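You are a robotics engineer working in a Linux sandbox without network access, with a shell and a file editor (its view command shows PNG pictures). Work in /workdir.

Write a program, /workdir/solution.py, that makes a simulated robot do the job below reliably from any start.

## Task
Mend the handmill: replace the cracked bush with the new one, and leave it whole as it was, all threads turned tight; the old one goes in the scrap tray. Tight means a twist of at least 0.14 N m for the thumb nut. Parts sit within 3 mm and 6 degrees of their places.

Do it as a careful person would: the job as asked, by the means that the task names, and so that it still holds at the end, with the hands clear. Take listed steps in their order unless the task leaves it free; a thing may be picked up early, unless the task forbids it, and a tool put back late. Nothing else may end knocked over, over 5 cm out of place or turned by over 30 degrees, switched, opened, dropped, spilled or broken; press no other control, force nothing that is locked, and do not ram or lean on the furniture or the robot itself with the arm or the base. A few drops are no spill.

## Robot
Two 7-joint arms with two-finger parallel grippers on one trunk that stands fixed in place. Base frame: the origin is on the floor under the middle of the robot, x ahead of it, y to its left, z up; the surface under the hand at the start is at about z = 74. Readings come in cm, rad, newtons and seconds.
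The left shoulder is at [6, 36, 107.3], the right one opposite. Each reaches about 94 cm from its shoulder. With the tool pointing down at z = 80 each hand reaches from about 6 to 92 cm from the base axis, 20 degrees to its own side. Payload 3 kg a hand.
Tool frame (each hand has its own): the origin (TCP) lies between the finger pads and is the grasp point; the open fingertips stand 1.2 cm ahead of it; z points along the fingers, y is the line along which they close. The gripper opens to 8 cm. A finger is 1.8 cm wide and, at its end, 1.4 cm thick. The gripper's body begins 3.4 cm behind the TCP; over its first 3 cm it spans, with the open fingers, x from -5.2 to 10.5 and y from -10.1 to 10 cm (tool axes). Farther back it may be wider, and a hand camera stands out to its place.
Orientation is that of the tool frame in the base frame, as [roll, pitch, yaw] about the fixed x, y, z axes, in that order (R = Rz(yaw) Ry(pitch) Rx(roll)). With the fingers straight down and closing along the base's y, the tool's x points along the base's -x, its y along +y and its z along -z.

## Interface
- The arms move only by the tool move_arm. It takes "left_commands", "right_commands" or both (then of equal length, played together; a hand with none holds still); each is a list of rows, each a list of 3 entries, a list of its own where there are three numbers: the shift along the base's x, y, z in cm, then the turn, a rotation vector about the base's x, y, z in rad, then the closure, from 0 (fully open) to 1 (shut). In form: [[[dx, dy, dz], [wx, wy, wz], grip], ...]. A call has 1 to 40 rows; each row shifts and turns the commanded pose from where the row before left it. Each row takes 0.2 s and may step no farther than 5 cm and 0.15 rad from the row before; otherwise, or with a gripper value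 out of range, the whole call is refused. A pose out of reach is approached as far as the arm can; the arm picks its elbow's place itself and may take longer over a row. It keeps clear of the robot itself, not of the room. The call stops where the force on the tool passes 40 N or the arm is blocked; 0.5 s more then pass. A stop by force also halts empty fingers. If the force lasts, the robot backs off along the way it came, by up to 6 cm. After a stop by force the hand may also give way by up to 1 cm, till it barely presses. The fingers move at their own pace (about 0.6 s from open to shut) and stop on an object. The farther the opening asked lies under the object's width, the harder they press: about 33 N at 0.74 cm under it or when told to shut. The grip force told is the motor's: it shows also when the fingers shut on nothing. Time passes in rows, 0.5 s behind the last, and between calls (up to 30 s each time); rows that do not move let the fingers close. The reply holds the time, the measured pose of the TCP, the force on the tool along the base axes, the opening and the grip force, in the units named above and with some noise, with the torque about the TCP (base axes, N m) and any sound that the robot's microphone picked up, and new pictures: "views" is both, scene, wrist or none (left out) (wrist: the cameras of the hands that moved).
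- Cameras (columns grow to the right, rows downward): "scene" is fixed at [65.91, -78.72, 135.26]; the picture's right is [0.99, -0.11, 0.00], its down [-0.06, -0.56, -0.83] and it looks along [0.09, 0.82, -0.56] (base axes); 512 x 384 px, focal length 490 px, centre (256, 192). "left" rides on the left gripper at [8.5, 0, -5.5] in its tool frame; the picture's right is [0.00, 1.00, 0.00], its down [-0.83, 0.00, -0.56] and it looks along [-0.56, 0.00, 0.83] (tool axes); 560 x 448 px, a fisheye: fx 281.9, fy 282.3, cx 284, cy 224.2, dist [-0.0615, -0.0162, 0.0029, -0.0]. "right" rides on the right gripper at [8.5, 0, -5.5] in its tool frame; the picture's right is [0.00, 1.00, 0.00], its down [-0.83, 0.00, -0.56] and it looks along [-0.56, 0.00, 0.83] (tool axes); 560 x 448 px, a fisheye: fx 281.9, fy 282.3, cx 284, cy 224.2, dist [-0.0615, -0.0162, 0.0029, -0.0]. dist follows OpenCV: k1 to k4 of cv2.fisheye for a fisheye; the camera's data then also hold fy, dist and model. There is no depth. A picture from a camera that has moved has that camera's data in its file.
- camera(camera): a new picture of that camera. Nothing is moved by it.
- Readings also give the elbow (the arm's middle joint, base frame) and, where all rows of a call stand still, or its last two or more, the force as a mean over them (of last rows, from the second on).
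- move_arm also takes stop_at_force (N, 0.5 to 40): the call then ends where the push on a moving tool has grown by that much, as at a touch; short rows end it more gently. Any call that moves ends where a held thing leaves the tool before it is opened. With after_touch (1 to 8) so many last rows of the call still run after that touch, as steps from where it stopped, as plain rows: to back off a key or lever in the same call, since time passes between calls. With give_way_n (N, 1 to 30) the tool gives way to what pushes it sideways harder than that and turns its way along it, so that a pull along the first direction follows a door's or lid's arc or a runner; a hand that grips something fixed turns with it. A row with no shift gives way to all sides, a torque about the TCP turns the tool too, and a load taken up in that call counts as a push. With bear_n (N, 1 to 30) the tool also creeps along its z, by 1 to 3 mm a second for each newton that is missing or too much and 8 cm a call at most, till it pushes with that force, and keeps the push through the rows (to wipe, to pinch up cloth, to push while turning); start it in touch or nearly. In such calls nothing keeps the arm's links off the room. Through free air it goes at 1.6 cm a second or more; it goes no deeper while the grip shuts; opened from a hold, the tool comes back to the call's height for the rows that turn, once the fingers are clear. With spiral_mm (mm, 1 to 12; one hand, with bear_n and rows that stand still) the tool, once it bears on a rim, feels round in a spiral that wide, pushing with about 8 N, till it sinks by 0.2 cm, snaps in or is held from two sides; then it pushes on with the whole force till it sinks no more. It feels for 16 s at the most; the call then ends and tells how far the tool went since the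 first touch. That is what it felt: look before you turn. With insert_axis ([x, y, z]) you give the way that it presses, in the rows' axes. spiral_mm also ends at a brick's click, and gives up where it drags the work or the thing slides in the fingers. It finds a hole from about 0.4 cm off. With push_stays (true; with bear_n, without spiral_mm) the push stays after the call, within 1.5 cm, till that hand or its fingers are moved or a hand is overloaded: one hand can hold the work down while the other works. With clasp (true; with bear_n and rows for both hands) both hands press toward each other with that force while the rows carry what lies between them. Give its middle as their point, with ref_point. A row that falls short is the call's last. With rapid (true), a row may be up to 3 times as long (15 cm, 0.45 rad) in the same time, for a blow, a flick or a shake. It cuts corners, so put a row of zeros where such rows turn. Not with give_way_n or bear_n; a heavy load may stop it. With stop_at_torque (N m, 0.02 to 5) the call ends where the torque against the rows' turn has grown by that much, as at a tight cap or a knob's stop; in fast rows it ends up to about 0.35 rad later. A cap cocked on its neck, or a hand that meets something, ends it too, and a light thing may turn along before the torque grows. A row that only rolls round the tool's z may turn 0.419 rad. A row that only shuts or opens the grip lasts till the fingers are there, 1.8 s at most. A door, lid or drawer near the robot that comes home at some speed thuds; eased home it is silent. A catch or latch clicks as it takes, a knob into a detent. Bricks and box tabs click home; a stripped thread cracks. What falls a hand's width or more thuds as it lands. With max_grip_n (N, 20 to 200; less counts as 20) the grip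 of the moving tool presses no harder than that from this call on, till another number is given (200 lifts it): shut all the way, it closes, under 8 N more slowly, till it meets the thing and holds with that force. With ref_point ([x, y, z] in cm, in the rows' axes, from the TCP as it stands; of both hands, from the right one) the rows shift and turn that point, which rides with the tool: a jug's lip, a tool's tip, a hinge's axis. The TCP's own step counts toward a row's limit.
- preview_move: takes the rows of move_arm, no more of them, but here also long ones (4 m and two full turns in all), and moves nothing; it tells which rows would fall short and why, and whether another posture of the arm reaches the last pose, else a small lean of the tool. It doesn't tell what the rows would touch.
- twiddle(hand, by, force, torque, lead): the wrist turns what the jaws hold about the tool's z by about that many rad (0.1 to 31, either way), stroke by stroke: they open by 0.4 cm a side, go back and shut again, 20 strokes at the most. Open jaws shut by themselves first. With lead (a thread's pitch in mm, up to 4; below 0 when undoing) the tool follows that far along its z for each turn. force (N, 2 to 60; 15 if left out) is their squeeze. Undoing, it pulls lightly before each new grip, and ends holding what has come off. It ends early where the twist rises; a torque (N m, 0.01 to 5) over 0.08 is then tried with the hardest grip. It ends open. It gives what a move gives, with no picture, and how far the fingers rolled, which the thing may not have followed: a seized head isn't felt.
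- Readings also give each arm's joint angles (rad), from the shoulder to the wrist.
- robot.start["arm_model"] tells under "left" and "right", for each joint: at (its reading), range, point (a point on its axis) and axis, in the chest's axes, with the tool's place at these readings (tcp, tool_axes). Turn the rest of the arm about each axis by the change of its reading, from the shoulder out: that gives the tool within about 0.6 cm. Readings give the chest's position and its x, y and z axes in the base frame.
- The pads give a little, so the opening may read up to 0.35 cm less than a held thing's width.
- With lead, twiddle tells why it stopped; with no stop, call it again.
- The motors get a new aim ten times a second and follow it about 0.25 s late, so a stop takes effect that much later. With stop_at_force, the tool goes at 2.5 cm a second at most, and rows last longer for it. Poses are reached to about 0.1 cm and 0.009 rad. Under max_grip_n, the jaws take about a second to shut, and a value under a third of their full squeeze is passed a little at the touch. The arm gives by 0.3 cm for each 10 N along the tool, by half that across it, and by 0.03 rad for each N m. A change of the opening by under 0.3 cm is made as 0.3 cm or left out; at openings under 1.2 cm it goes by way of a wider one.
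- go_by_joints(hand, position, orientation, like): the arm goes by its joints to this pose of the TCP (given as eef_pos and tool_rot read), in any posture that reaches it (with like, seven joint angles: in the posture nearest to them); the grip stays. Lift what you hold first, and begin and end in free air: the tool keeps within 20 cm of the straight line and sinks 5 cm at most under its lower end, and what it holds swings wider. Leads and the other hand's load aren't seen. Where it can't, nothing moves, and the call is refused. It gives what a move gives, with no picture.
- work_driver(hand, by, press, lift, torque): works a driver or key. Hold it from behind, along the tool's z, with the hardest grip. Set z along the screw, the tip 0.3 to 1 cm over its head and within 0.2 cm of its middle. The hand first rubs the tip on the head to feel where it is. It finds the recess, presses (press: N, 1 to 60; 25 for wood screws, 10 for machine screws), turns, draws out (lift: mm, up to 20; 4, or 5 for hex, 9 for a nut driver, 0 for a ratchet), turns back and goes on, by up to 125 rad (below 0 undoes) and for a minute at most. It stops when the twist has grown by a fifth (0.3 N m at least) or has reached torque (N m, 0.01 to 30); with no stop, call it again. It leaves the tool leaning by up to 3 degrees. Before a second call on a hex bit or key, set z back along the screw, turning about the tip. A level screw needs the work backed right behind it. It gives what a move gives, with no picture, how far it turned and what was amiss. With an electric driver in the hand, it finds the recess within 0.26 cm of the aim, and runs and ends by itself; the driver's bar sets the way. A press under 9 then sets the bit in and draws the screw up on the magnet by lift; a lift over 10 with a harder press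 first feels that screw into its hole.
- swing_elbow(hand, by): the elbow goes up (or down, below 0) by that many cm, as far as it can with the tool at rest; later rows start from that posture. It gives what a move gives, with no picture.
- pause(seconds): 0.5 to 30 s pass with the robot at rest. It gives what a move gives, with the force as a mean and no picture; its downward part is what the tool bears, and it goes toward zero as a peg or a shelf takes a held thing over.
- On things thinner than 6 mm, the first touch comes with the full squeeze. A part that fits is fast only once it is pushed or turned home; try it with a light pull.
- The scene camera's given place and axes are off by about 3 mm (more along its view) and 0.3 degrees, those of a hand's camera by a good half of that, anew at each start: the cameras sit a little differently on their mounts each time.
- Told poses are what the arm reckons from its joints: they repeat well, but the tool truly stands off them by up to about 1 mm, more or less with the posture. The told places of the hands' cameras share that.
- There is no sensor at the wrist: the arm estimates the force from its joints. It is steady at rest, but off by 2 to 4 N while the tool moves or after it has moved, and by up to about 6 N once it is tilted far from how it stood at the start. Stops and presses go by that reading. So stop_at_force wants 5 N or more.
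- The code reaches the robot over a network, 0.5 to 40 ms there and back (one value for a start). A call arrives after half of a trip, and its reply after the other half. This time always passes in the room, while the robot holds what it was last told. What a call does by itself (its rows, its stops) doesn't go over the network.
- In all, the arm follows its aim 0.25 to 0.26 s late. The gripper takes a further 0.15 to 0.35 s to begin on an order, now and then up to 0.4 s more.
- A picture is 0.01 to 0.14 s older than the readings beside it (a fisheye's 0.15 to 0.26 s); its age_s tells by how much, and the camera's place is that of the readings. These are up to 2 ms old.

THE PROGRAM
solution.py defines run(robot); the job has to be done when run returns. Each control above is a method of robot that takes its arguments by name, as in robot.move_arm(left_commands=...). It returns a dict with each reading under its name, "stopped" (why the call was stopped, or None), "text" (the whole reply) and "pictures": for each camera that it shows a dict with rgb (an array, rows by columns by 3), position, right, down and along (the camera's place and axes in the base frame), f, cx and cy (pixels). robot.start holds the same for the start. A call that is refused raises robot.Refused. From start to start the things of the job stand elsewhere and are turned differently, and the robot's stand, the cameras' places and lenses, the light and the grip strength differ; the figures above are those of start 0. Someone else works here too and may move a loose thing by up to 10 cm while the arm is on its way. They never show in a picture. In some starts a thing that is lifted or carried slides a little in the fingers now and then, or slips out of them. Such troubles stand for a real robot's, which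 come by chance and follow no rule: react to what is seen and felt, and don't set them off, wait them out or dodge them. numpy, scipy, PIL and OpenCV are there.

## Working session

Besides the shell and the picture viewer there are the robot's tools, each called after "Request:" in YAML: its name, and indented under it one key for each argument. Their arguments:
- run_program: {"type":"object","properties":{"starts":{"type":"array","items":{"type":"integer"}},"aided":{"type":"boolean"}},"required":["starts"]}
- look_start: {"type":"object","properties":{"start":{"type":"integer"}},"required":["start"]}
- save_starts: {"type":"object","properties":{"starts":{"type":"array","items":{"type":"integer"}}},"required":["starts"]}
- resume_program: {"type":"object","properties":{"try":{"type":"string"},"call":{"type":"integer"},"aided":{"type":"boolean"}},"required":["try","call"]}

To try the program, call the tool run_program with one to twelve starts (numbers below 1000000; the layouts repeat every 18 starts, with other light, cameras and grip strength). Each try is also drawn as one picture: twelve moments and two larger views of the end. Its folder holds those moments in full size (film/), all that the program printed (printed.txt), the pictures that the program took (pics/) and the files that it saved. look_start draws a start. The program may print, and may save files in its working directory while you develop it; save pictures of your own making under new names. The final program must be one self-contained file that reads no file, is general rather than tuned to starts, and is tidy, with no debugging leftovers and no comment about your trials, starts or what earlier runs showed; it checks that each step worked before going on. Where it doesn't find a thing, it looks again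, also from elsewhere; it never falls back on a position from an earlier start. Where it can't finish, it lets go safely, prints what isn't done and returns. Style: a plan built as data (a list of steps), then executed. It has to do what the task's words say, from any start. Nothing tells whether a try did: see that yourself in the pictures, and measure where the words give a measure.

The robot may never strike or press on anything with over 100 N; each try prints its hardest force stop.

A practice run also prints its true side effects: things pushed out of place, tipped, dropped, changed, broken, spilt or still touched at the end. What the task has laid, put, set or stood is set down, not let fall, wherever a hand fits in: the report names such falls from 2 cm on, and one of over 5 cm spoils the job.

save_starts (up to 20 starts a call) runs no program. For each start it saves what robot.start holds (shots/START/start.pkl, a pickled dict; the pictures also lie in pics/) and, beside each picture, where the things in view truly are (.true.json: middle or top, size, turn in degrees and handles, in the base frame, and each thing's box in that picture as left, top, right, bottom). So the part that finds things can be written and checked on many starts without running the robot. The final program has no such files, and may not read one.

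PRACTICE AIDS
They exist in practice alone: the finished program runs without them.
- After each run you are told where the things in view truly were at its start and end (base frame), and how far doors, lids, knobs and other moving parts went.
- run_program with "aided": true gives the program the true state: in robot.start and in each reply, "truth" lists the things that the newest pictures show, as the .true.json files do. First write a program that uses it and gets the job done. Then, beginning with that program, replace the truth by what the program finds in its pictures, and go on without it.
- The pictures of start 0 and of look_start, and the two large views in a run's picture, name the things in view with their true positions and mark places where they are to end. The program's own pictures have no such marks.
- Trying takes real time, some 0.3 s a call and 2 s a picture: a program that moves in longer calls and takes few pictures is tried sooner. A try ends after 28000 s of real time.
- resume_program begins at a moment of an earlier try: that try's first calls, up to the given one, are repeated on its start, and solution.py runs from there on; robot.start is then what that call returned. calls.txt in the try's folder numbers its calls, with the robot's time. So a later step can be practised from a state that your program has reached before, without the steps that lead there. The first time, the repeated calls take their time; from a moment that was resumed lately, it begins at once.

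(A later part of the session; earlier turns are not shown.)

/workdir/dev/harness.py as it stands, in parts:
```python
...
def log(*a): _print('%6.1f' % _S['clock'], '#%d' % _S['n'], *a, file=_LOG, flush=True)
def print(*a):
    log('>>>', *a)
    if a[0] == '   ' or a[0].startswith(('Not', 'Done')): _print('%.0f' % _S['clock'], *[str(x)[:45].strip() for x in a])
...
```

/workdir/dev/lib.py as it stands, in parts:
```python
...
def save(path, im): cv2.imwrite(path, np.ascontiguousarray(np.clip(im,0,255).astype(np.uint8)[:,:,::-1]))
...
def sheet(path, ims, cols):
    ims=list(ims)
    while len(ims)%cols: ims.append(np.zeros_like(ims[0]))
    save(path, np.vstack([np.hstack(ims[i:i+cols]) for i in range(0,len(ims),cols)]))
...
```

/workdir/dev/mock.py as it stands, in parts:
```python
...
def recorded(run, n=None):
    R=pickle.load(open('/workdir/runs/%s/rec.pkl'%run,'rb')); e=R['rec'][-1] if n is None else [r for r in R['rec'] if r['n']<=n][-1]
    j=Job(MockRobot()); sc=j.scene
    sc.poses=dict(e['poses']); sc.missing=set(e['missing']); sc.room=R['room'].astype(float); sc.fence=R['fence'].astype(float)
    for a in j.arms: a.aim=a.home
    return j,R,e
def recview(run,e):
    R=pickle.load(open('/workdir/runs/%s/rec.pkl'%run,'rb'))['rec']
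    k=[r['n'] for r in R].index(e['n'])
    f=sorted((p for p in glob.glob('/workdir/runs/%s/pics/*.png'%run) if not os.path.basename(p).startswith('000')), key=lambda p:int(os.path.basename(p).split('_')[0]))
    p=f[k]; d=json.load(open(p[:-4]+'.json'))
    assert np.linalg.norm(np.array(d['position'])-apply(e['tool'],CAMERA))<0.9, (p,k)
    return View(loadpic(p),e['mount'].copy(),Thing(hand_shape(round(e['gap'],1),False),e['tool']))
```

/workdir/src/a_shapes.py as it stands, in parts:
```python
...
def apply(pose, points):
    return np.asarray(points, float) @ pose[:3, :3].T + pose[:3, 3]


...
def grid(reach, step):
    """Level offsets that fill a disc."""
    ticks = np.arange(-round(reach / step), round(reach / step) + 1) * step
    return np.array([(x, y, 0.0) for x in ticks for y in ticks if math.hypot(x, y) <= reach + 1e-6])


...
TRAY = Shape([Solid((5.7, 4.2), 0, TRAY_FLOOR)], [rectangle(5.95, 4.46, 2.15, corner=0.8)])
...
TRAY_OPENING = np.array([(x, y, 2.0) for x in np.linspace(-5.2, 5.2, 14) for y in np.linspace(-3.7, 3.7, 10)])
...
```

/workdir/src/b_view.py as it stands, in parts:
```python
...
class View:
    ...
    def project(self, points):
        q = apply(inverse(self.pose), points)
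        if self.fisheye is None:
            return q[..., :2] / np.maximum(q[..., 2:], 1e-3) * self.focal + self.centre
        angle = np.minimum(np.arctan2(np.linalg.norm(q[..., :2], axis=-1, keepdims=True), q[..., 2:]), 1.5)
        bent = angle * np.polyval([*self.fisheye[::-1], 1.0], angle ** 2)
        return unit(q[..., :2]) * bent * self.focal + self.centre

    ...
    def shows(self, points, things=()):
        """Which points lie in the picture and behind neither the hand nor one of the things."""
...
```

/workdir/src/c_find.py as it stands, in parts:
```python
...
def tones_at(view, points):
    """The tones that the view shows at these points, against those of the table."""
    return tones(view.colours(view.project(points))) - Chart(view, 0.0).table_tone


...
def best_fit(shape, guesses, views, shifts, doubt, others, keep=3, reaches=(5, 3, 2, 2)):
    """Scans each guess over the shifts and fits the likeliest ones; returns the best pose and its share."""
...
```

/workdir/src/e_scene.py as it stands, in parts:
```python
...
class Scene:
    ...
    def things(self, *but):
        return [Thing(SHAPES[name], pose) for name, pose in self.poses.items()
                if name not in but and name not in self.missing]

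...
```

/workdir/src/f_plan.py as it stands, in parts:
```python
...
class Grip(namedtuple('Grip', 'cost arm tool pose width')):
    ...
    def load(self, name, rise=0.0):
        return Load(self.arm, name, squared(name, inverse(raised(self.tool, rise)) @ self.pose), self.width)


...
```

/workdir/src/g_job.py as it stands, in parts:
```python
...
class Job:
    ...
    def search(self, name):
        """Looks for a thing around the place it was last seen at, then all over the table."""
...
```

```bash
cd /workdir && grep -v ' mv ' runs/016_start124/log.txt | cut -c1-220 | head -60; ls runs/016_start124/pics | head -40
```

```text
   0.0 #0 >>> find the mill, the tray and the new bush
   0.0 #0 route right to [ 40. -44. 108.] yaw 0 slant 0 top 111.3 q [ 0.   -0.17  0.07] 
   2.6 #1 route left to [ 56.  22. 111.] yaw 0 slant 0 top 111.0 q [ 0.22 -0.33  0.14] 
   5.4 #3 route left to [ 40.  44. 108.] yaw 0 slant 0 top 111.0 q [ 0.17 -0.11  0.1 ] 
   8.2 #4 route right to [ 56. -22. 111.] yaw 0 slant 0 top 111.0 q [-0.12 -0.64 -0.1 ] 
  11.9 #6 find_bed  
  11.9 #6 find_tray  
  11.9 #6 find_bed  
  11.9 #6 route right to [76.5  -4.19 98.5 ] yaw 24 slant 0 top 111.0 q [ 0.07 -0.11  0.2 ] 
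  18.8 #8 route right to [76.5  -4.19 98.5 ] yaw 144 slant 0 top 98.5 q [0.29 0.87 0.25] 
  24.5 #10 route right to [75.23 -1.36 98.09] yaw -66 slant 15 camdown top 98.5 q [0.14 0.93 0.53] 
  32.7 #12 measure_bed right [ 0.08 -0.06 -0.06  0.02  0.06  0.01] 3 views  
  32.7 #12 turn_runner q0.72  
  32.7 #12 spots new bush [[92.0, -26.0, 76.0], [70.0, 17.0, 76.0]] (1.4s)
  32.7 #12 route right to [ 89.44 -26.24  83.23] yaw 7 slant 15 camdown top 98.1 q [ 0.59  0.89 -0.13] 
  39.8 #14 route right to [ 89.44 -26.24  83.23] yaw -173 slant 15 top 93.0 q [0.05 1.18 0.14] 
  48.8 #16 spots new bush [[92.0, -26.0, 76.0], [84.0, -10.0, 76.0], [80.0, -32.0, 76.0], [96.0, -34.0, 76.0]] (1.4s)
  48.8 #16 identify new bush at [ 91.5 -26.   75.5] q0.57  
  48.8 #16 route right to [ 40. -44. 108.] yaw 0 slant 0 top 108.0 q [-0.15  1.26  0.56] 
  58.1 #17 route left to [70.  17.  83.9] yaw -17 slant 0 top 108.0 q [-0.04 -0.65 -0.18] 
  63.2 #19 route left to [70.  17.  83.9] yaw -107 slant 0 top 93.0 q [0.25 0.66 0.04] 
  69.0 #21 spots new bush [[82.0, 4.0, 76.0], [74.0, 5.0, 76.0], [70.0, 20.0, 76.0], [81.0, 26.0, 76.0], [86.0, 22.0, 76.0], [67.0, 12.0, 76.0], [72.0, 15.0, 76.0]] (1.3s)
  69.0 #21 identify new bush at [70.5 20.5 75.5] q0.28  
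  69.0 #21 route left to [ 56.  22. 111.] yaw 0 slant 0 top 111.0 q [0.04 0.68 0.28] 
  77.0 #23 route left to [ 40.  44. 108.] yaw 0 slant 0 top 111.0 q [ 0.06 -0.12  0.21] 
  79.7 #24 route right to [ 56. -22. 111.] yaw 0 slant 0 top 111.0 q [-0.62 -0.68  0.35] 
  83.4 #26 spots new bush [[91.0, -26.0, 76.0], [70.0, 17.0, 76.0]] (1.3s)
  83.4 #26 route right to [ 40. -44. 108.] yaw 0 slant 0 top 111.0 q [-0.59 -0.17  0.82] 
  87.5 #27 route left to [ 70.  12. 106.] yaw -25 slant 0 top 108.0 q [-0.11 -0.64 -0.12] 
  92.0 #29 route left to [ 40.  44. 108.] yaw 0 slant 0 top 108.0 q [0.22 0.44 0.17] 
  95.5 #30 route right to [ 70. -12. 106.] yaw 25 slant 0 top 108.0 q [-0.63 -0.68  0.36] 
 100.0 #32 spots new bush [[91.0, -26.0, 76.0], [70.0, 18.0, 76.0]] (1.3s)
 100.0 #32 route right to [ 40. -44. 108.] yaw 0 slant 0 top 108.0 q [-0.23  0.55  0.76] 
 105.0 #33 route left to [ 52.   8. 104.] yaw 30 slant 0 top 108.0 q [-0.11 -0.64 -0.11] 
 109.3 #35 route left to [ 40.  44. 108.] yaw 0 slant 0 top 108.0 q [0.08 0.01 0.47] 
 112.6 #36 route right to [ 52.  -8. 104.] yaw -30 slant 0 top 108.0 q [-0.64 -0.68  0.37] 
 117.0 #38 spots new bush [[91.0, -26.0, 76.0], [70.0, 16.0, 76.0], [74.0, -14.0, 76.0], [67.0, 10.0, 76.0], [66.0, -6.0, 76.0], [67.0, 0.0, 76.0], [62.0, 9.0, 76.0]] (1.2s)
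 117.0 #38 route right to [ 74.5 -13.5  83.5] yaw 78 slant 0 top 104.0 q [-1.08 -0.22  1.58] 
 124.3 #40 route right to [ 74.5 -13.5  87.5] yaw -42 slant 0 top 93.3 q [-2.31 -0.97  2.45] (1.1s)
 131.7 #42 spots new bush [[67.0, 16.0, 76.0], [90.0, -26.0, 76.0], [84.0, -11.0, 76.0], [72.0, -12.0, 76.0], [78.0, -14.0, 76.0], [58.0, -20.0, 76.0], [76.0, -7.0, 85.0], [92.0, -16.0, 76.0]] (1.3s)
 131.7 #42 identify new bush at [ 72.5 -12.5  75.5] q0.32  (3.5s)
 131.7 #42 route right to [67.  10.  83.5] yaw 7 slant 0 top 93.4 q [-2.14 -1.07  2.15] 
 141.2 #44 route right to [67.  10.  83.5] yaw 97 slant 0 top 93.3 q [-2.02 -1.17  2.32] 
 147.4 #46 spots new bush [[62.0, 10.0, 76.0], [70.0, 14.0, 76.0], [56.0, -1.0, 76.0], [74.0, 6.0, 76.0]] (1.4s)
 147.4 #46 identify new bush at [67.  10.  75.5] q0.29  (1.1s)
 147.4 #46 identify new bush at [61.5  9.5 75.5] q0.26  (1.0s)
 147.4 #46 route right to [66.  -5.5 83.5] yaw 27 slant 0 top 93.3 q [-2.09 -1.12  2.46] 
 156.7 #48 route right to [64.26 -4.37 83.23] yaw -33 slant 15 camdown top 93.3 q [-1.93 -0.96  2.24] 
 162.3 #50 spots new bush [[90.0, -24.0, 76.0], [66.0, 18.0, 76.0], [62.0, 8.0, 76.0], [66.0, -8.0, 76.0], [76.0, -14.0, 76.0]] (1.4s)
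 162.3 #50 identify new bush at [66.5 -8.  75.5] q0.19  
 162.3 #50 >>> unscrew the thumb nut
 162.3 #50 route right to [ 40. -44. 108.] yaw 0 slant 0 top 108.0 q [-1.65 -1.13  2.04] 
 169.1 #52 choose ('right', '[76.55 -3.89 86.25] yaw 76 slant 0') 
 169.1 #52 route right to [76.55 -3.89 92.9 ] yaw 76 slant 0 top 108.0 q [-0.97 -0.81  0.65] 
 176.5 #55 measure tray q0.00  
 176.5 #55 >>>     the tray is not where it was
 176.5 #55 route right to [65.01 15.75 92.  ] yaw 41 slant 0 top 93.4 q [-0.02  1.09  0.85] 
 181.5 #58 route right to [65.01 15.75 92.  ] yaw -49 slant 0 top 93.4 q [0.35 1.12 0.78] 
 186.3 #60 find_tray  
 186.3 #61 choose ('right', '[76.55 -3.89 86.25] yaw 76 slant 0') 
000_left.json
000_left.png
000_right.json
000_right.png
000_scene.json
000_scene.png
003_left.json
003_left.png
008_right.json
008_right.png
011_right.json
011_right.png
014_right.json
014_right.png
017_right.json
017_right.png
020_right.json
020_right.png
023_right.json
023_right.png
027_left.json
027_left.png
030_left.json
030_left.png
034_left.json
034_left.png
038_right.json
038_right.png
042_left.json
042_left.png
046_right.json
046_right.png
050_left.json
050_left.png
054_right.json
054_right.png
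057_right.json
057_right.png
060_right.json
060_right.png
```

```bash
cd /workdir && ls runs/016_start124/pics | grep png | sed -n 20,40p | tr '\n' ' '; cat tmp/v4.py; cat dev/mock.py; python3 -c "
from PIL import Image
import glob
fs=['runs/016_start124/pics/%s.png'%n for n in ['003_left','008_right','020_right','023_right','027_left','030_left']]
W=Image.new('RGB',(560*3,448*2))
for i,f in enumerate(fs): W.paste(Image.open(f),(560*(i%3),448*(i//3)))
W.save('tmp/a.png')"
```

```text
060_right.png 063_right.png 065_right.png 068_right.png 070_right.png 076_right.png 080_right.png 082_right.png 087_right.png 090_right.png 093_right.png 097_right.png 101_right.png 103_right.png 108_right.png 111_right.png 113_right.png 118_right.png 121_right.png 124_right.png 128_right.png exec(open('/workdir/dev/mock.py').read())
ims=[]
for a in sys.argv[1:]:
    run,n=a.split(':'); R=pickle.load(open('runs/%s/rec.pkl'%run,'rb'))['rec']
    for e in [e for e in R if e['n']>=int(n)][:3]:
        v=recview(run,e); ims.append(label(cv2.resize(v.rgb.astype(np.uint8),(420,336)),'%s %d %s'%(run,e['n'],e['side'])))
sheet('tmp/v4.png',ims,3)
exec(open('/workdir/dev/lib.py').read())
import time, os
class MockRobot:
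    Refused=RuntimeError
    def __init__(s):
        s.start={}
        for h,p in (('left',[66.93,14.31,109.22]),('right',[48.67,-31,106.94])):
            s.start[h+'_eef_pos']=p; s.start[h+'_tool_rot']=[-3.1416,0,-3.1416]; s.start[h+'_finger_gap']=8.0; s.start[h+'_joint angles']=[0]*7
    def preview_move(s,**k): return {'text':'every row is in reach'}
def tl(t): return '%s yaw %.0f slant %.0f%s' % (t[:3, 3], wrap(heading(t[:3, 1]) - 90), angle_between(t[:3, 2], -UP), 'cd' if t[2, 0] < -0.02 else '')
def scene_of(s):
    f='/workdir/tmp/scene%d.pkl'%s
    if not os.path.exists(f):
        L=log11(s); T=L[7]['truth']|L[1]['truth']|L[0]['truth']; vs=[mkview(e) for e in L[:2]]
        sc=Scene()
        sc.poses.update(bed=frame(tpose(T,'bed stone')[:3,3]),tray=tpose(T,'scrap tray')); sc.put('cracked bush',sc.on_axis(PLATEAU)); sc.put('thumb nut',sc.on_axis(NUT_SEAT))
        sc.runner_yaw=T['runner stone']['yaw']
        sc.put('runner',sc.on_axis(PLATEAU,sc.runner_yaw)); sc.put('new bush',tpose(T,'new bush')); sc.chart_table(vs)
        pickle.dump(sc.__dict__,open(f,'wb'))
    sc=Scene(); sc.__dict__.update(pickle.load(open(f,'rb'))); return sc
def job_of(s):
    j=Job(MockRobot()); j.scene=j.planner.scene=scene_of(s)
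    for a in j.arms: a.aim=a.home
    return j
def timed(f,*a):
    t=time.time(); r=f(*a); return r,time.time()-t
def carry(j,name,goal):
    sc,pl=j.scene,j.planner
    for _ in range(4):
        if j.is_at(name,goal): return True
        slant=lean(sc.poses[name]); stages=[goal,'middle','table']
        if goal=='spindle' and slant>35: stages=['table']
        t0=time.time()
        stage,grip=next(((st,g[2]) for st in stages if (g:=next(pl.transfers(name,st),None))),(None,None))
        if grip is None: print('   NO GRIP',name,goal,'%.1fs'%(time.time()-t0)); return False
        t1=time.time()
        a=grip.arm
        if 'spindle' in (stage, sc.place_of(name)): a.calibrated=True
        for o in j.arms:
            if o is not a: o.aim=o.home
        r1=pl.route(a,raised(grip.tool,HOVER)); a.aim=grip.tool
        sc.put(name,grip.pose); src=sc.place_of(name)
        load=grip.load(name); sc.poses.pop(name)
        if src=='spindle': a.aim=raised(a.aim,SPINDLE_TIP+0.5-PARTS[name].seat-PARTS[name].mouth)
        c,end=pl.setting(load,stage,a.aim[:3,3])
        r2=pl.route(a,raised(end@inverse(load.pose),pl.rise(name,stage) if stage=='spindle' else 4),load)
        a.aim=raised(end@inverse(load.pose),HOVER); ln=lean(end); target=end
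        target=settled(name,target)
        sc.put(name,target)
        print('   %s->%s %s %s | end %s lean %.0f %s rows %d %d top %.0f  t %.1f+%.1f'%(name,stage,a.side,tl(grip.tool),end[:2,3],ln,tl(a.aim).split(']')[1],len(r1),len(r2),max(p[2,3] for p in r2),t1-t0,time.time()-t1))
def recorded(run, n=None):
    R=pickle.load(open('/workdir/runs/%s/rec.pkl'%run,'rb')); e=R['rec'][-1] if n is None else [r for r in R['rec'] if r['n']<=n][-1]
    j=Job(MockRobot()); sc=j.scene
    sc.poses=dict(e['poses']); sc.missing=set(e['missing']); sc.room=R['room'].astype(float); sc.fence=R['fence'].astype(float)
    for a in j.arms: a.aim=a.home
    return j,R,e
def recview(run,e):
    R=pickle.load(open('/workdir/runs/%s/rec.pkl'%run,'rb'))['rec']
    k=[r['n'] for r in R].index(e['n'])
    f=sorted((p for p in glob.glob('/workdir/runs/%s/pics/*.png'%run) if not os.path.basename(p).startswith('000')), key=lambda p:int(os.path.basename(p).split('_')[0]))
    p=f[k]; d=json.load(open(p[:-4]+'.json'))
    assert np.linalg.norm(np.array(d['position'])-apply(e['tool'],CAMERA))<0.9, (p,k)
    return View(loadpic(p),e['mount'].copy(),Thing(hand_shape(round(e['gap'],1),False),e['tool']))
```

View /workdir/tmp/a.png

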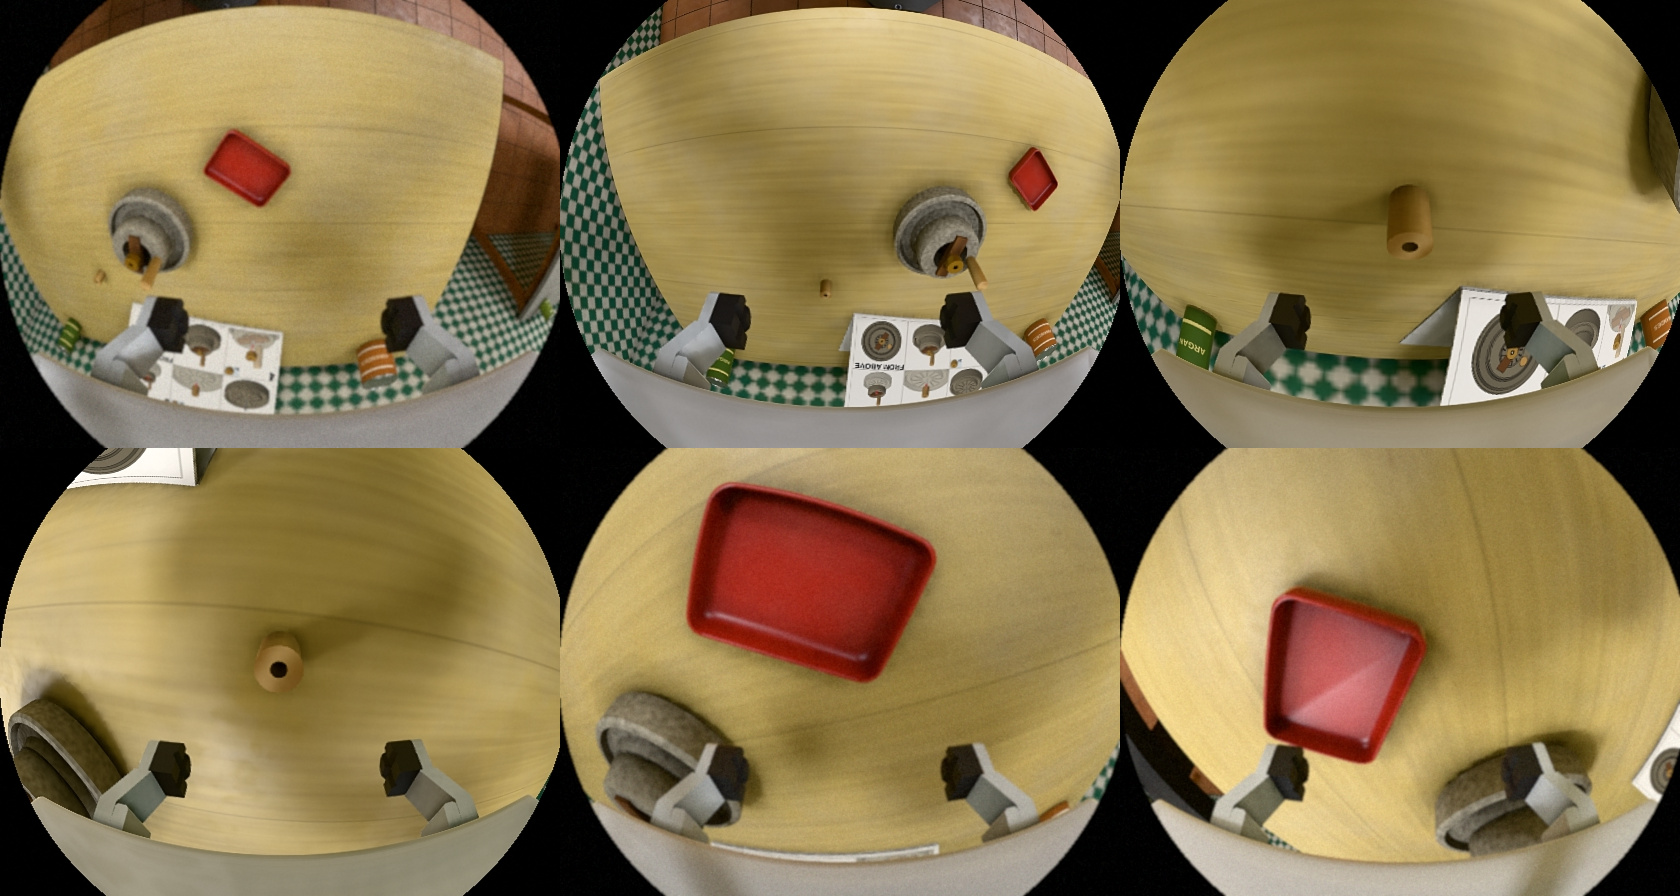

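```bash
cd /workdir && cat > tmp/w1.py <<'E'
exec(open('/workdir/dev/mock.py').read())
run='016_start124'
R=pickle.load(open('runs/%s/rec.pkl'%run,'rb'))['rec']
ims=[]
for e in R:
    if e['n'] in (55,64,21,19):
        v=recview(run,e); j,_,_=recorded(run,e['n']); sc=j.scene
        pose=sc.poses['tray']; others=sc.things('tray')
        p2,share=best_fit(TRAY,[pose],[v],grid(1.0,0.125),[.3,.3,0,0,0,4],others)
        pts=apply(p2,TRAY_OPENING); pts=pts[v.shows(pts,others)]
        t=tones_at(v,pts)
        print(e['n'],share,len(pts),np.percentile(t[:,1],[0,5,10,25,50,90]).round(2), pose[:3,3],p2[:3,3])
        im=v.rgb.astype(np.uint8).copy()
        for p,x in zip(v.project(pts),t[:,1]): cv2.circle(im,tuple(int(a) for a in p),1,(0,255,0) if x>.25 else (0,0,255),-1)
        ims.append(im)
sheet('tmp/a.png',ims,2)
E
python3 tmp/w1.py
```

```text
19 0.9791789330930671 140 [0.29 0.73 0.92 1.03 1.1  1.46] [65.01 15.75 74.  ] [64.93 16.2  74.  ]
21 0.6806731588805446 140 [0.24 0.37 0.4  0.47 0.59 1.38] [65.01 15.75 74.  ] [65.18 16.65 74.  ]
55 0.7729042055619735 134 [-0.09  0.19  0.23  0.31  0.43  1.42] [65.01 15.75 74.  ] [64.79 16.22 74.  ]
64 0.726112668786583 134 [-0.07  0.2   0.23  0.31  0.44  1.39] [64.86 16.35 74.  ] [64.81 16.14 74.  ]
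```

View /workdir/tmp/a.png

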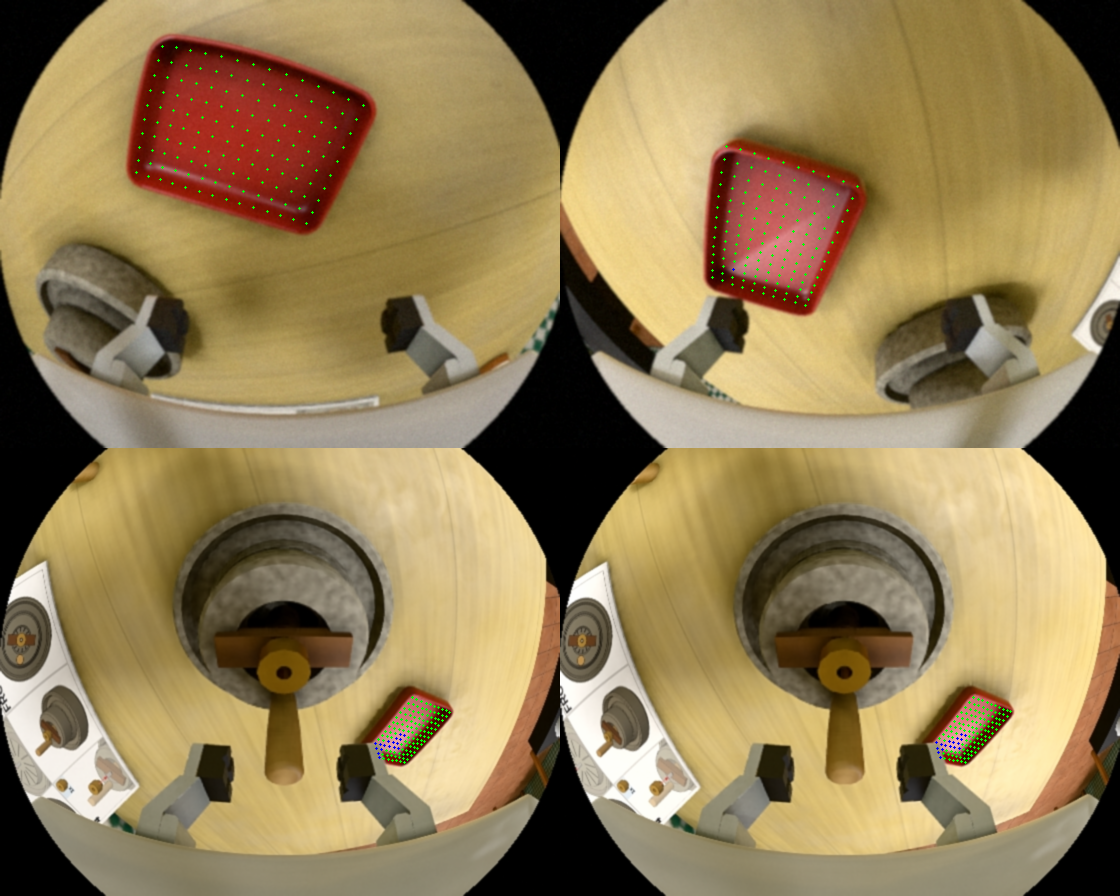

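```bash
cd /workdir && cat > tmp/q.py <<'E'
import sys,re,glob,collections,numpy as np
D=collections.defaultdict(list)
for pat in sys.argv[1:]:
  for f in sorted(glob.glob('runs/%s*/log.txt'%pat)):
    for l in open(f):
        m=re.search(r'#(\d+) (measure|measure_load|identify) ([a-z ]+?)(?: at \[.*?\])? q([\d.]+)',l)
        if m: D[m[2],m[3]].append((float(m[4]),f.split('/')[1][-3:]+':'+m[1]))
        m=re.search(r'#(\d+) (turn_runner|nut_height).*?q([\d.]+)',l)
        if m: D[m[2],''].append((float(m[3]),f.split('/')[1][-3:]+':'+m[1]))
for k,v in sorted(D.items()):
    v.sort(); print(k,len(v),'med %.2f'%v[len(v)//2][0],' '.join('%.2f(%s)'%x for x in v[:9]))
E
python3 tmp/q.py 016; grep -c UNWIND runs/016*/log.txt | tr '\n' ' '; grep UNWIND runs/016*/log.txt | cut -c1-200; grep -v ' mv ' runs/016_start123/log.txt | cut -c1-170 | head -90
```

```text
('identify', 'new bush') 21 med 0.70 0.11(123:16) 0.19(124:50) 0.24(123:25) 0.26(124:46) 0.28(124:21) 0.29(124:46) 0.32(124:42) 0.39(123:21) 0.41(123:16)
('identify', 'runner') 12 med 0.39 0.17(111:134) 0.26(111:148) 0.27(111:172) 0.28(111:162) 0.31(111:130) 0.31(111:138) 0.39(111:158) 0.39(111:172) 0.54(111:126)
('identify', 'thumb nut') 4 med 0.86 0.85(109:187) 0.85(111:212) 0.86(108:155) 0.86(122:145)
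('measure', 'bed') 114 med 0.75 0.59(111:195) 0.59(112:134) 0.60(115:135) 0.60(121:112) 0.63(109:160) 0.64(120:133) 0.64(122:114) 0.64(123:189) 0.65(120:150)
('measure', 'cracked bush') 11 med 0.94 0.85(111:88) 0.89(108:93) 0.92(125:81) 0.93(120:89) 0.93(121:83) 0.94(109:79) 0.94(110:81) 0.94(115:88) 0.94(122:81)
('measure', 'new bush') 43 med 0.85 0.71(123:115) 0.72(121:69) 0.75(115:95) 0.77(108:49) 0.77(109:84) 0.77(115:75) 0.77(123:84) 0.78(110:50) 0.78(125:86)
('measure', 'runner') 76 med 0.80 0.08(111:115) 0.16(120:117) 0.74(109:136) 0.75(109:118) 0.75(109:151) 0.76(115:131) 0.76(123:185) 0.76(123:77) 0.77(109:104)
('measure', 'thumb nut') 59 med 0.88 0.84(110:108) 0.85(108:118) 0.85(108:45) 0.85(109:173) 0.85(125:67) 0.86(108:57) 0.86(109:45) 0.86(111:45) 0.86(112:150)
('measure', 'tray') 42 med 1.00 0.00(124:100) 0.00(124:109) 0.00(124:118) 0.00(124:55) 0.00(124:64) 0.00(124:73) 0.00(124:82) 0.00(124:91) 1.00(108:87)
('measure_load', 'cracked bush') 11 med 0.89 0.61(111:82) 0.81(121:77) 0.85(115:82) 0.86(125:75) 0.87(108:87) 0.89(110:75) 0.89(123:103) 0.90(109:73) 0.90(122:75)
('measure_load', 'new bush') 22 med 0.88 0.71(115:109) 0.77(108:111) 0.79(109:97) 0.80(112:106) 0.80(125:97) 0.82(111:108) 0.86(109:92) 0.86(110:101) 0.86(121:99)
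('measure_load', 'runner') 46 med 0.73 0.63(120:139) 0.63(123:138) 0.66(123:172) 0.67(115:123) 0.67(123:157) 0.68(120:143) 0.68(120:58) 0.68(123:149) 0.68(123:180)
('measure_load', 'thumb nut') 33 med 0.75 0.67(125:141) 0.70(121:131) 0.71(112:147) 0.72(110:137) 0.72(115:149) 0.72(120:164) 0.72(125:136) 0.73(112:39) 0.73(121:135)
('nut_height', '') 11 med 0.85 0.78(120:222) 0.81(121:193) 0.81(125:198) 0.84(109:263) 0.85(112:205) 0.85(115:206) 0.85(123:267) 0.86(108:234) 0.86(110:200)
('turn_runner', '') 24 med 0.73 0.17(111:134) 0.26(111:148) 0.27(111:172) 0.28(111:162) 0.31(111:130) 0.31(111:138) 0.39(111:158) 0.39(111:172) 0.54(111:126)
runs/016_start108/log.txt:0 runs/016_start109/log.txt:0 runs/016_start110/log.txt:0 runs/016_start111/log.txt:0 runs/016_start112/log.txt:0 runs/016_start115/log.txt:0 runs/016_start120/log.txt:0 runs/016_start121/log.txt:0 runs/016_start122/log.txt:0 runs/016_start123/log.txt:0 runs/016_start124/log.txt:1 runs/016_start125/log.txt:0 runs/016_start124/log.txt: 309.6 #121 UNWIND right [-0.457, -0.649, 0.204, 2.644, 0.138, 1.138, -0.347] [40.05, -44.02, 108.06] None
   0.0 #0 >>> find the mill, the tray and the new bush
   0.0 #0 route right to [ 40. -44. 108.] yaw 0 slant 0 top 111.8 q [ 0.1  -0.44  0.1 ] 
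   2.4 #1 route left to [ 56.  22. 111.] yaw 0 slant 0 top 111.0 q [0.34 0.19 0.08] 
   5.4 #3 route left to [ 40.  44. 108.] yaw 0 slant 0 top 111.0 q [ 0.25 -0.11  0.02] 
   8.1 #4 route right to [ 56. -22. 111.] yaw 0 slant 0 top 111.0 q [-0.06 -0.64 -0.15] 
  11.7 #6 find_bed  
  11.7 #6 find_tray  
  11.7 #6 find_bed  
  11.7 #6 route right to [ 79.48 -13.34  98.09] yaw 17 slant 15 camdown top 111.0 q [ 0.13 -0.12  0.14] 
  18.9 #8 route right to [ 80.17 -10.31  98.09] yaw -43 slant 15 camdown top 98.1 q [0.18 0.65 0.15] 
  22.7 #10 route right to [ 81.76 -15.45  98.09] yaw 77 slant 15 camdown top 98.1 q [ 0.47  0.81 -0.14] 
  28.4 #12 measure_bed right [-0.06  0.08  0.04 -0.05 -0.    0.02] 3 views  
  28.4 #12 turn_runner q0.76  
  28.4 #12 spots new bush [[60.0, -13.0, 76.0], [74.0, 16.0, 76.0], [76.0, 10.0, 76.0], [92.0, -21.0, 76.0], [80.0, -12.0, 85.0], [85.0, -23.0, 76.0]] (1.4s)
  28.4 #12 route right to [ 59.5 -13.   83.5] yaw 23 slant 0 top 98.1 q [-0.05  0.85  0.43] 
  34.8 #14 route right to [ 59.5 -13.   83.5] yaw -67 slant 0 top 93.3 q [0.18 0.48 0.22] 
  40.5 #16 spots new bush [[68.0, -18.0, 76.0], [72.0, -14.0, 76.0], [58.0, -32.0, 76.0], [63.0, -4.0, 76.0], [62.0, -10.0, 76.0]] (1.4s)
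  40.5 #16 identify new bush at [62.5 -9.5 75.5] q0.11  
  40.5 #16 identify new bush at [ 68.5 -18.5  75.5] q0.41  
  40.5 #16 route right to [ 40. -44. 108.] yaw 0 slant 0 top 108.0 q [0.36 0.47 0.05] 
  47.2 #17 route left to [74.5 15.5 83.9] yaw -17 slant 0 top 108.0 q [ 0.03 -0.65 -0.23] 
  52.3 #19 route left to [74.5 15.5 83.9] yaw -107 slant 0 top 93.0 q [ 0.3   0.79 -0.01] 
  57.8 #21 spots new bush [[67.0, -15.0, 76.0], [80.0, -2.0, 76.0], [77.0, 13.0, 76.0], [76.0, 21.0, 76.0], [71.0, 10.0, 76.0], [86.0, 25.0, 76.0], [80.0, 26.0, 76.0], [9
  57.8 #21 identify new bush at [77.  13.  75.5] q0.39  (1.1s)
  57.8 #21 route left to [76.5 10.5 83.5] yaw -20 slant 0 top 93.4 q [0.12 0.81 0.22] 
  65.8 #23 route left to [76.5 10.5 83.5] yaw -110 slant 0 top 93.3 q [0.34 0.92 0.  ] 
  71.5 #25 spots new bush [[67.0, -16.0, 76.0], [79.0, -2.0, 76.0], [87.0, -4.0, 76.0], [76.0, 14.0, 76.0], [88.0, 19.0, 76.0], [81.0, 20.0, 76.0]] (1.3s)
  71.5 #25 identify new bush at [76.5 13.5 75.5] q0.24  (1.0s)
  71.5 #25 route left to [ 56.  22. 111.] yaw 0 slant 0 top 111.0 q [0.19 0.94 0.22] 
  79.6 #27 route left to [ 40.  44. 108.] yaw 0 slant 0 top 111.0 q [ 0.19 -0.11  0.08] 
  82.3 #28 route right to [ 56. -22. 111.] yaw 0 slant 0 top 111.0 q [ 0.1  -0.67 -0.3 ] 
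  85.9 #30 spots new bush [[66.0, -18.0, 76.0], [83.0, -19.0, 80.0], [76.0, 10.0, 76.0], [74.0, 17.0, 76.0]] (1.4s)
  85.9 #30 route right to [ 66.  -18.   83.5] yaw 17 slant 0 top 111.0 q [ 0.32 -0.11 -0.04] 
  91.7 #32 route right to [ 66.  -18.   83.5] yaw -73 slant 0 top 93.3 q [ 0.3   0.56 -0.01] 
  97.8 #34 spots new bush [[66.0, -18.0, 76.0], [80.0, -20.0, 80.0], [74.0, 12.0, 76.0], [71.0, -8.0, 76.0], [62.0, -30.0, 76.0], [61.0, -33.0, 76.0], [57.0, -28.0, 76.0]
  97.8 #34 identify new bush at [ 66.5 -18.   75.5] q0.76  
  97.8 #34 >>> unscrew the thumb nut
  97.8 #35 choose ('right', '[ 82.81 -12.3   86.25] yaw 27 slant 4 camdown') 
  97.8 #35 route right to [ 82.81 -12.3   92.9 ] yaw 27 slant 4 camdown top 93.3 q [ 0.48  0.57 -0.2 ] 
 107.3 #38 measure bed q0.77  
 107.3 #38 measure runner q0.79  
 307.6 #65 >>> lay the thumb nut aside
 307.6 #65 put_down thumb nut table [ 74. -33.  74.] lean 0
 307.6 #65 route right to [ 73.99 -33.05  78.53] yaw 3 slant 4 camdown top 89.7 q [0.2  1.1  0.17] 
 311.9 #67 measure_load thumb nut q0.80 inhand [ 0.05 -0.01  1.56]  
 319.2 #73 measure thumb nut q0.87  
 319.2 #73 >>> lift off the runner
 319.2 #74 choose ('right', '[ 86.57 -10.36  87.2 ] yaw 147 slant 24 cost 33') 
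 319.2 #74 route right to [ 86.57 -10.36  93.7 ] yaw 147 slant 24 top 93.7 q [ 0.07  0.7  -0.03] 
 327.9 #77 measure new bush q0.89  
 327.9 #77 measure bed q0.77  
 327.9 #77 measure runner q0.76  
 335.1 #82 put_down runner table [56. -3. 74.] lean 0
 335.1 #82 route right to [56.29 -7.17 86.24] yaw 33 slant 24 top 95.6 q [0.29 1.14 0.17] 
 341.1 #84 measure_load runner q0.71 inhand [-5.27  3.67  6.91]  
 341.1 #84 measure new bush q0.77  
 348.9 #90 measure runner q0.85  
 348.9 #90 >>> put the cracked bush in the scrap tray
 348.9 #91 choose ('right', '[ 82.85 -12.42  82.2 ] yaw 15 slant 8 camdown cost 11') 
 348.9 #91 route right to [ 82.85 -12.42  88.7 ] yaw 15 slant 8 camdown top 88.8 q [0.47 0.57 0.06] 
 354.2 #94 measure bed q0.79  
 364.2 #101 put_down cracked bush tray [71.05 13.84 74.4 ] lean 0
 364.2 #101 route right to [71.01 13.81 81.52] yaw 37 slant 8 camdown top 90.3 q [ 0.31  0.98 -0.02] 
 368.9 #103 measure_load cracked bush q0.89 inhand [0.37 0.02 3.08]  
 368.9 #103 measure tray q1.00  
 377.5 #109 measure cracked bush q0.96  
 377.5 #109 >>> put the new bush on the spindle
 377.5 #110 choose ('right', '[ 66.41 -18.26  77.2 ] yaw 15 slant 4 camdown cost 6') (1.3s)
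 377.5 #110 route right to [ 66.41 -18.26  88.2 ] yaw 15 slant 4 camdown top 88.7 q [0.61 1.19 0.08] 
 383.6 #113 measure thumb nut q0.92  
 385.5 #115 measure new bush q0.71  
 390.7 #119 put_down new bush spindle [ 82.81 -12.36  79.  ] lean 0
 390.7 #119 route right to [ 82.8  -12.36  90.28] yaw 17 slant 4 camdown top 90.3 q [ 0.3   0.69 -0.01] 
 394.8 #121 measure_load new bush q0.95 inhand [0.24 0.03 3.17]  
 394.8 #121 measure bed q0.80  
 403.7 #125 measure_load new bush q0.86 inhand [0.24 0.   3.17]  
 407.6 #128 measure new bush q0.91  
 407.6 #128 >>> put the runner back
 407.6 #129 choose ('right', '[56.28 -7.32 82.2 ] yaw 35 slant 24 cost 29') (2.1s)
 407.6 #129 route right to [56.28 -7.32 88.7 ] yaw 35 slant 24 top 88.7 q [0.29 1.06 0.01] 
 414.6 #132 measure runner q0.83  
 419.9 #136 put_down runner spindle [ 82.78 -12.36  79.  ] lean 0
 419.9 #136 route right to [ 86.56 -10.47  95.29] yaw 147 slant 24 top 95.3 q [0.45 0.67 0.09] 
 426.3 #138 measure_load runner q0.63 inhand [-5.27  3.51  6.43]  
 426.3 #138 measure bed q0.66  
 434.3 #142 measure_load runner q0.69 inhand [-5.25  3.48  6.48]  
 436.3 #144 measure_load runner q0.69 inhand [-5.25  3.47  6.5 ]  
 442.5 #149 measure_load runner q0.68 inhand [-5.23  3.4   6.52]  
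 445.5 #151 measure_load runner q0.70 inhand [-5.21  3.38  6.5 ]  
 452.4 #157 measure_load runner q0.67 inhand [-5.15  3.35  6.61]  
```

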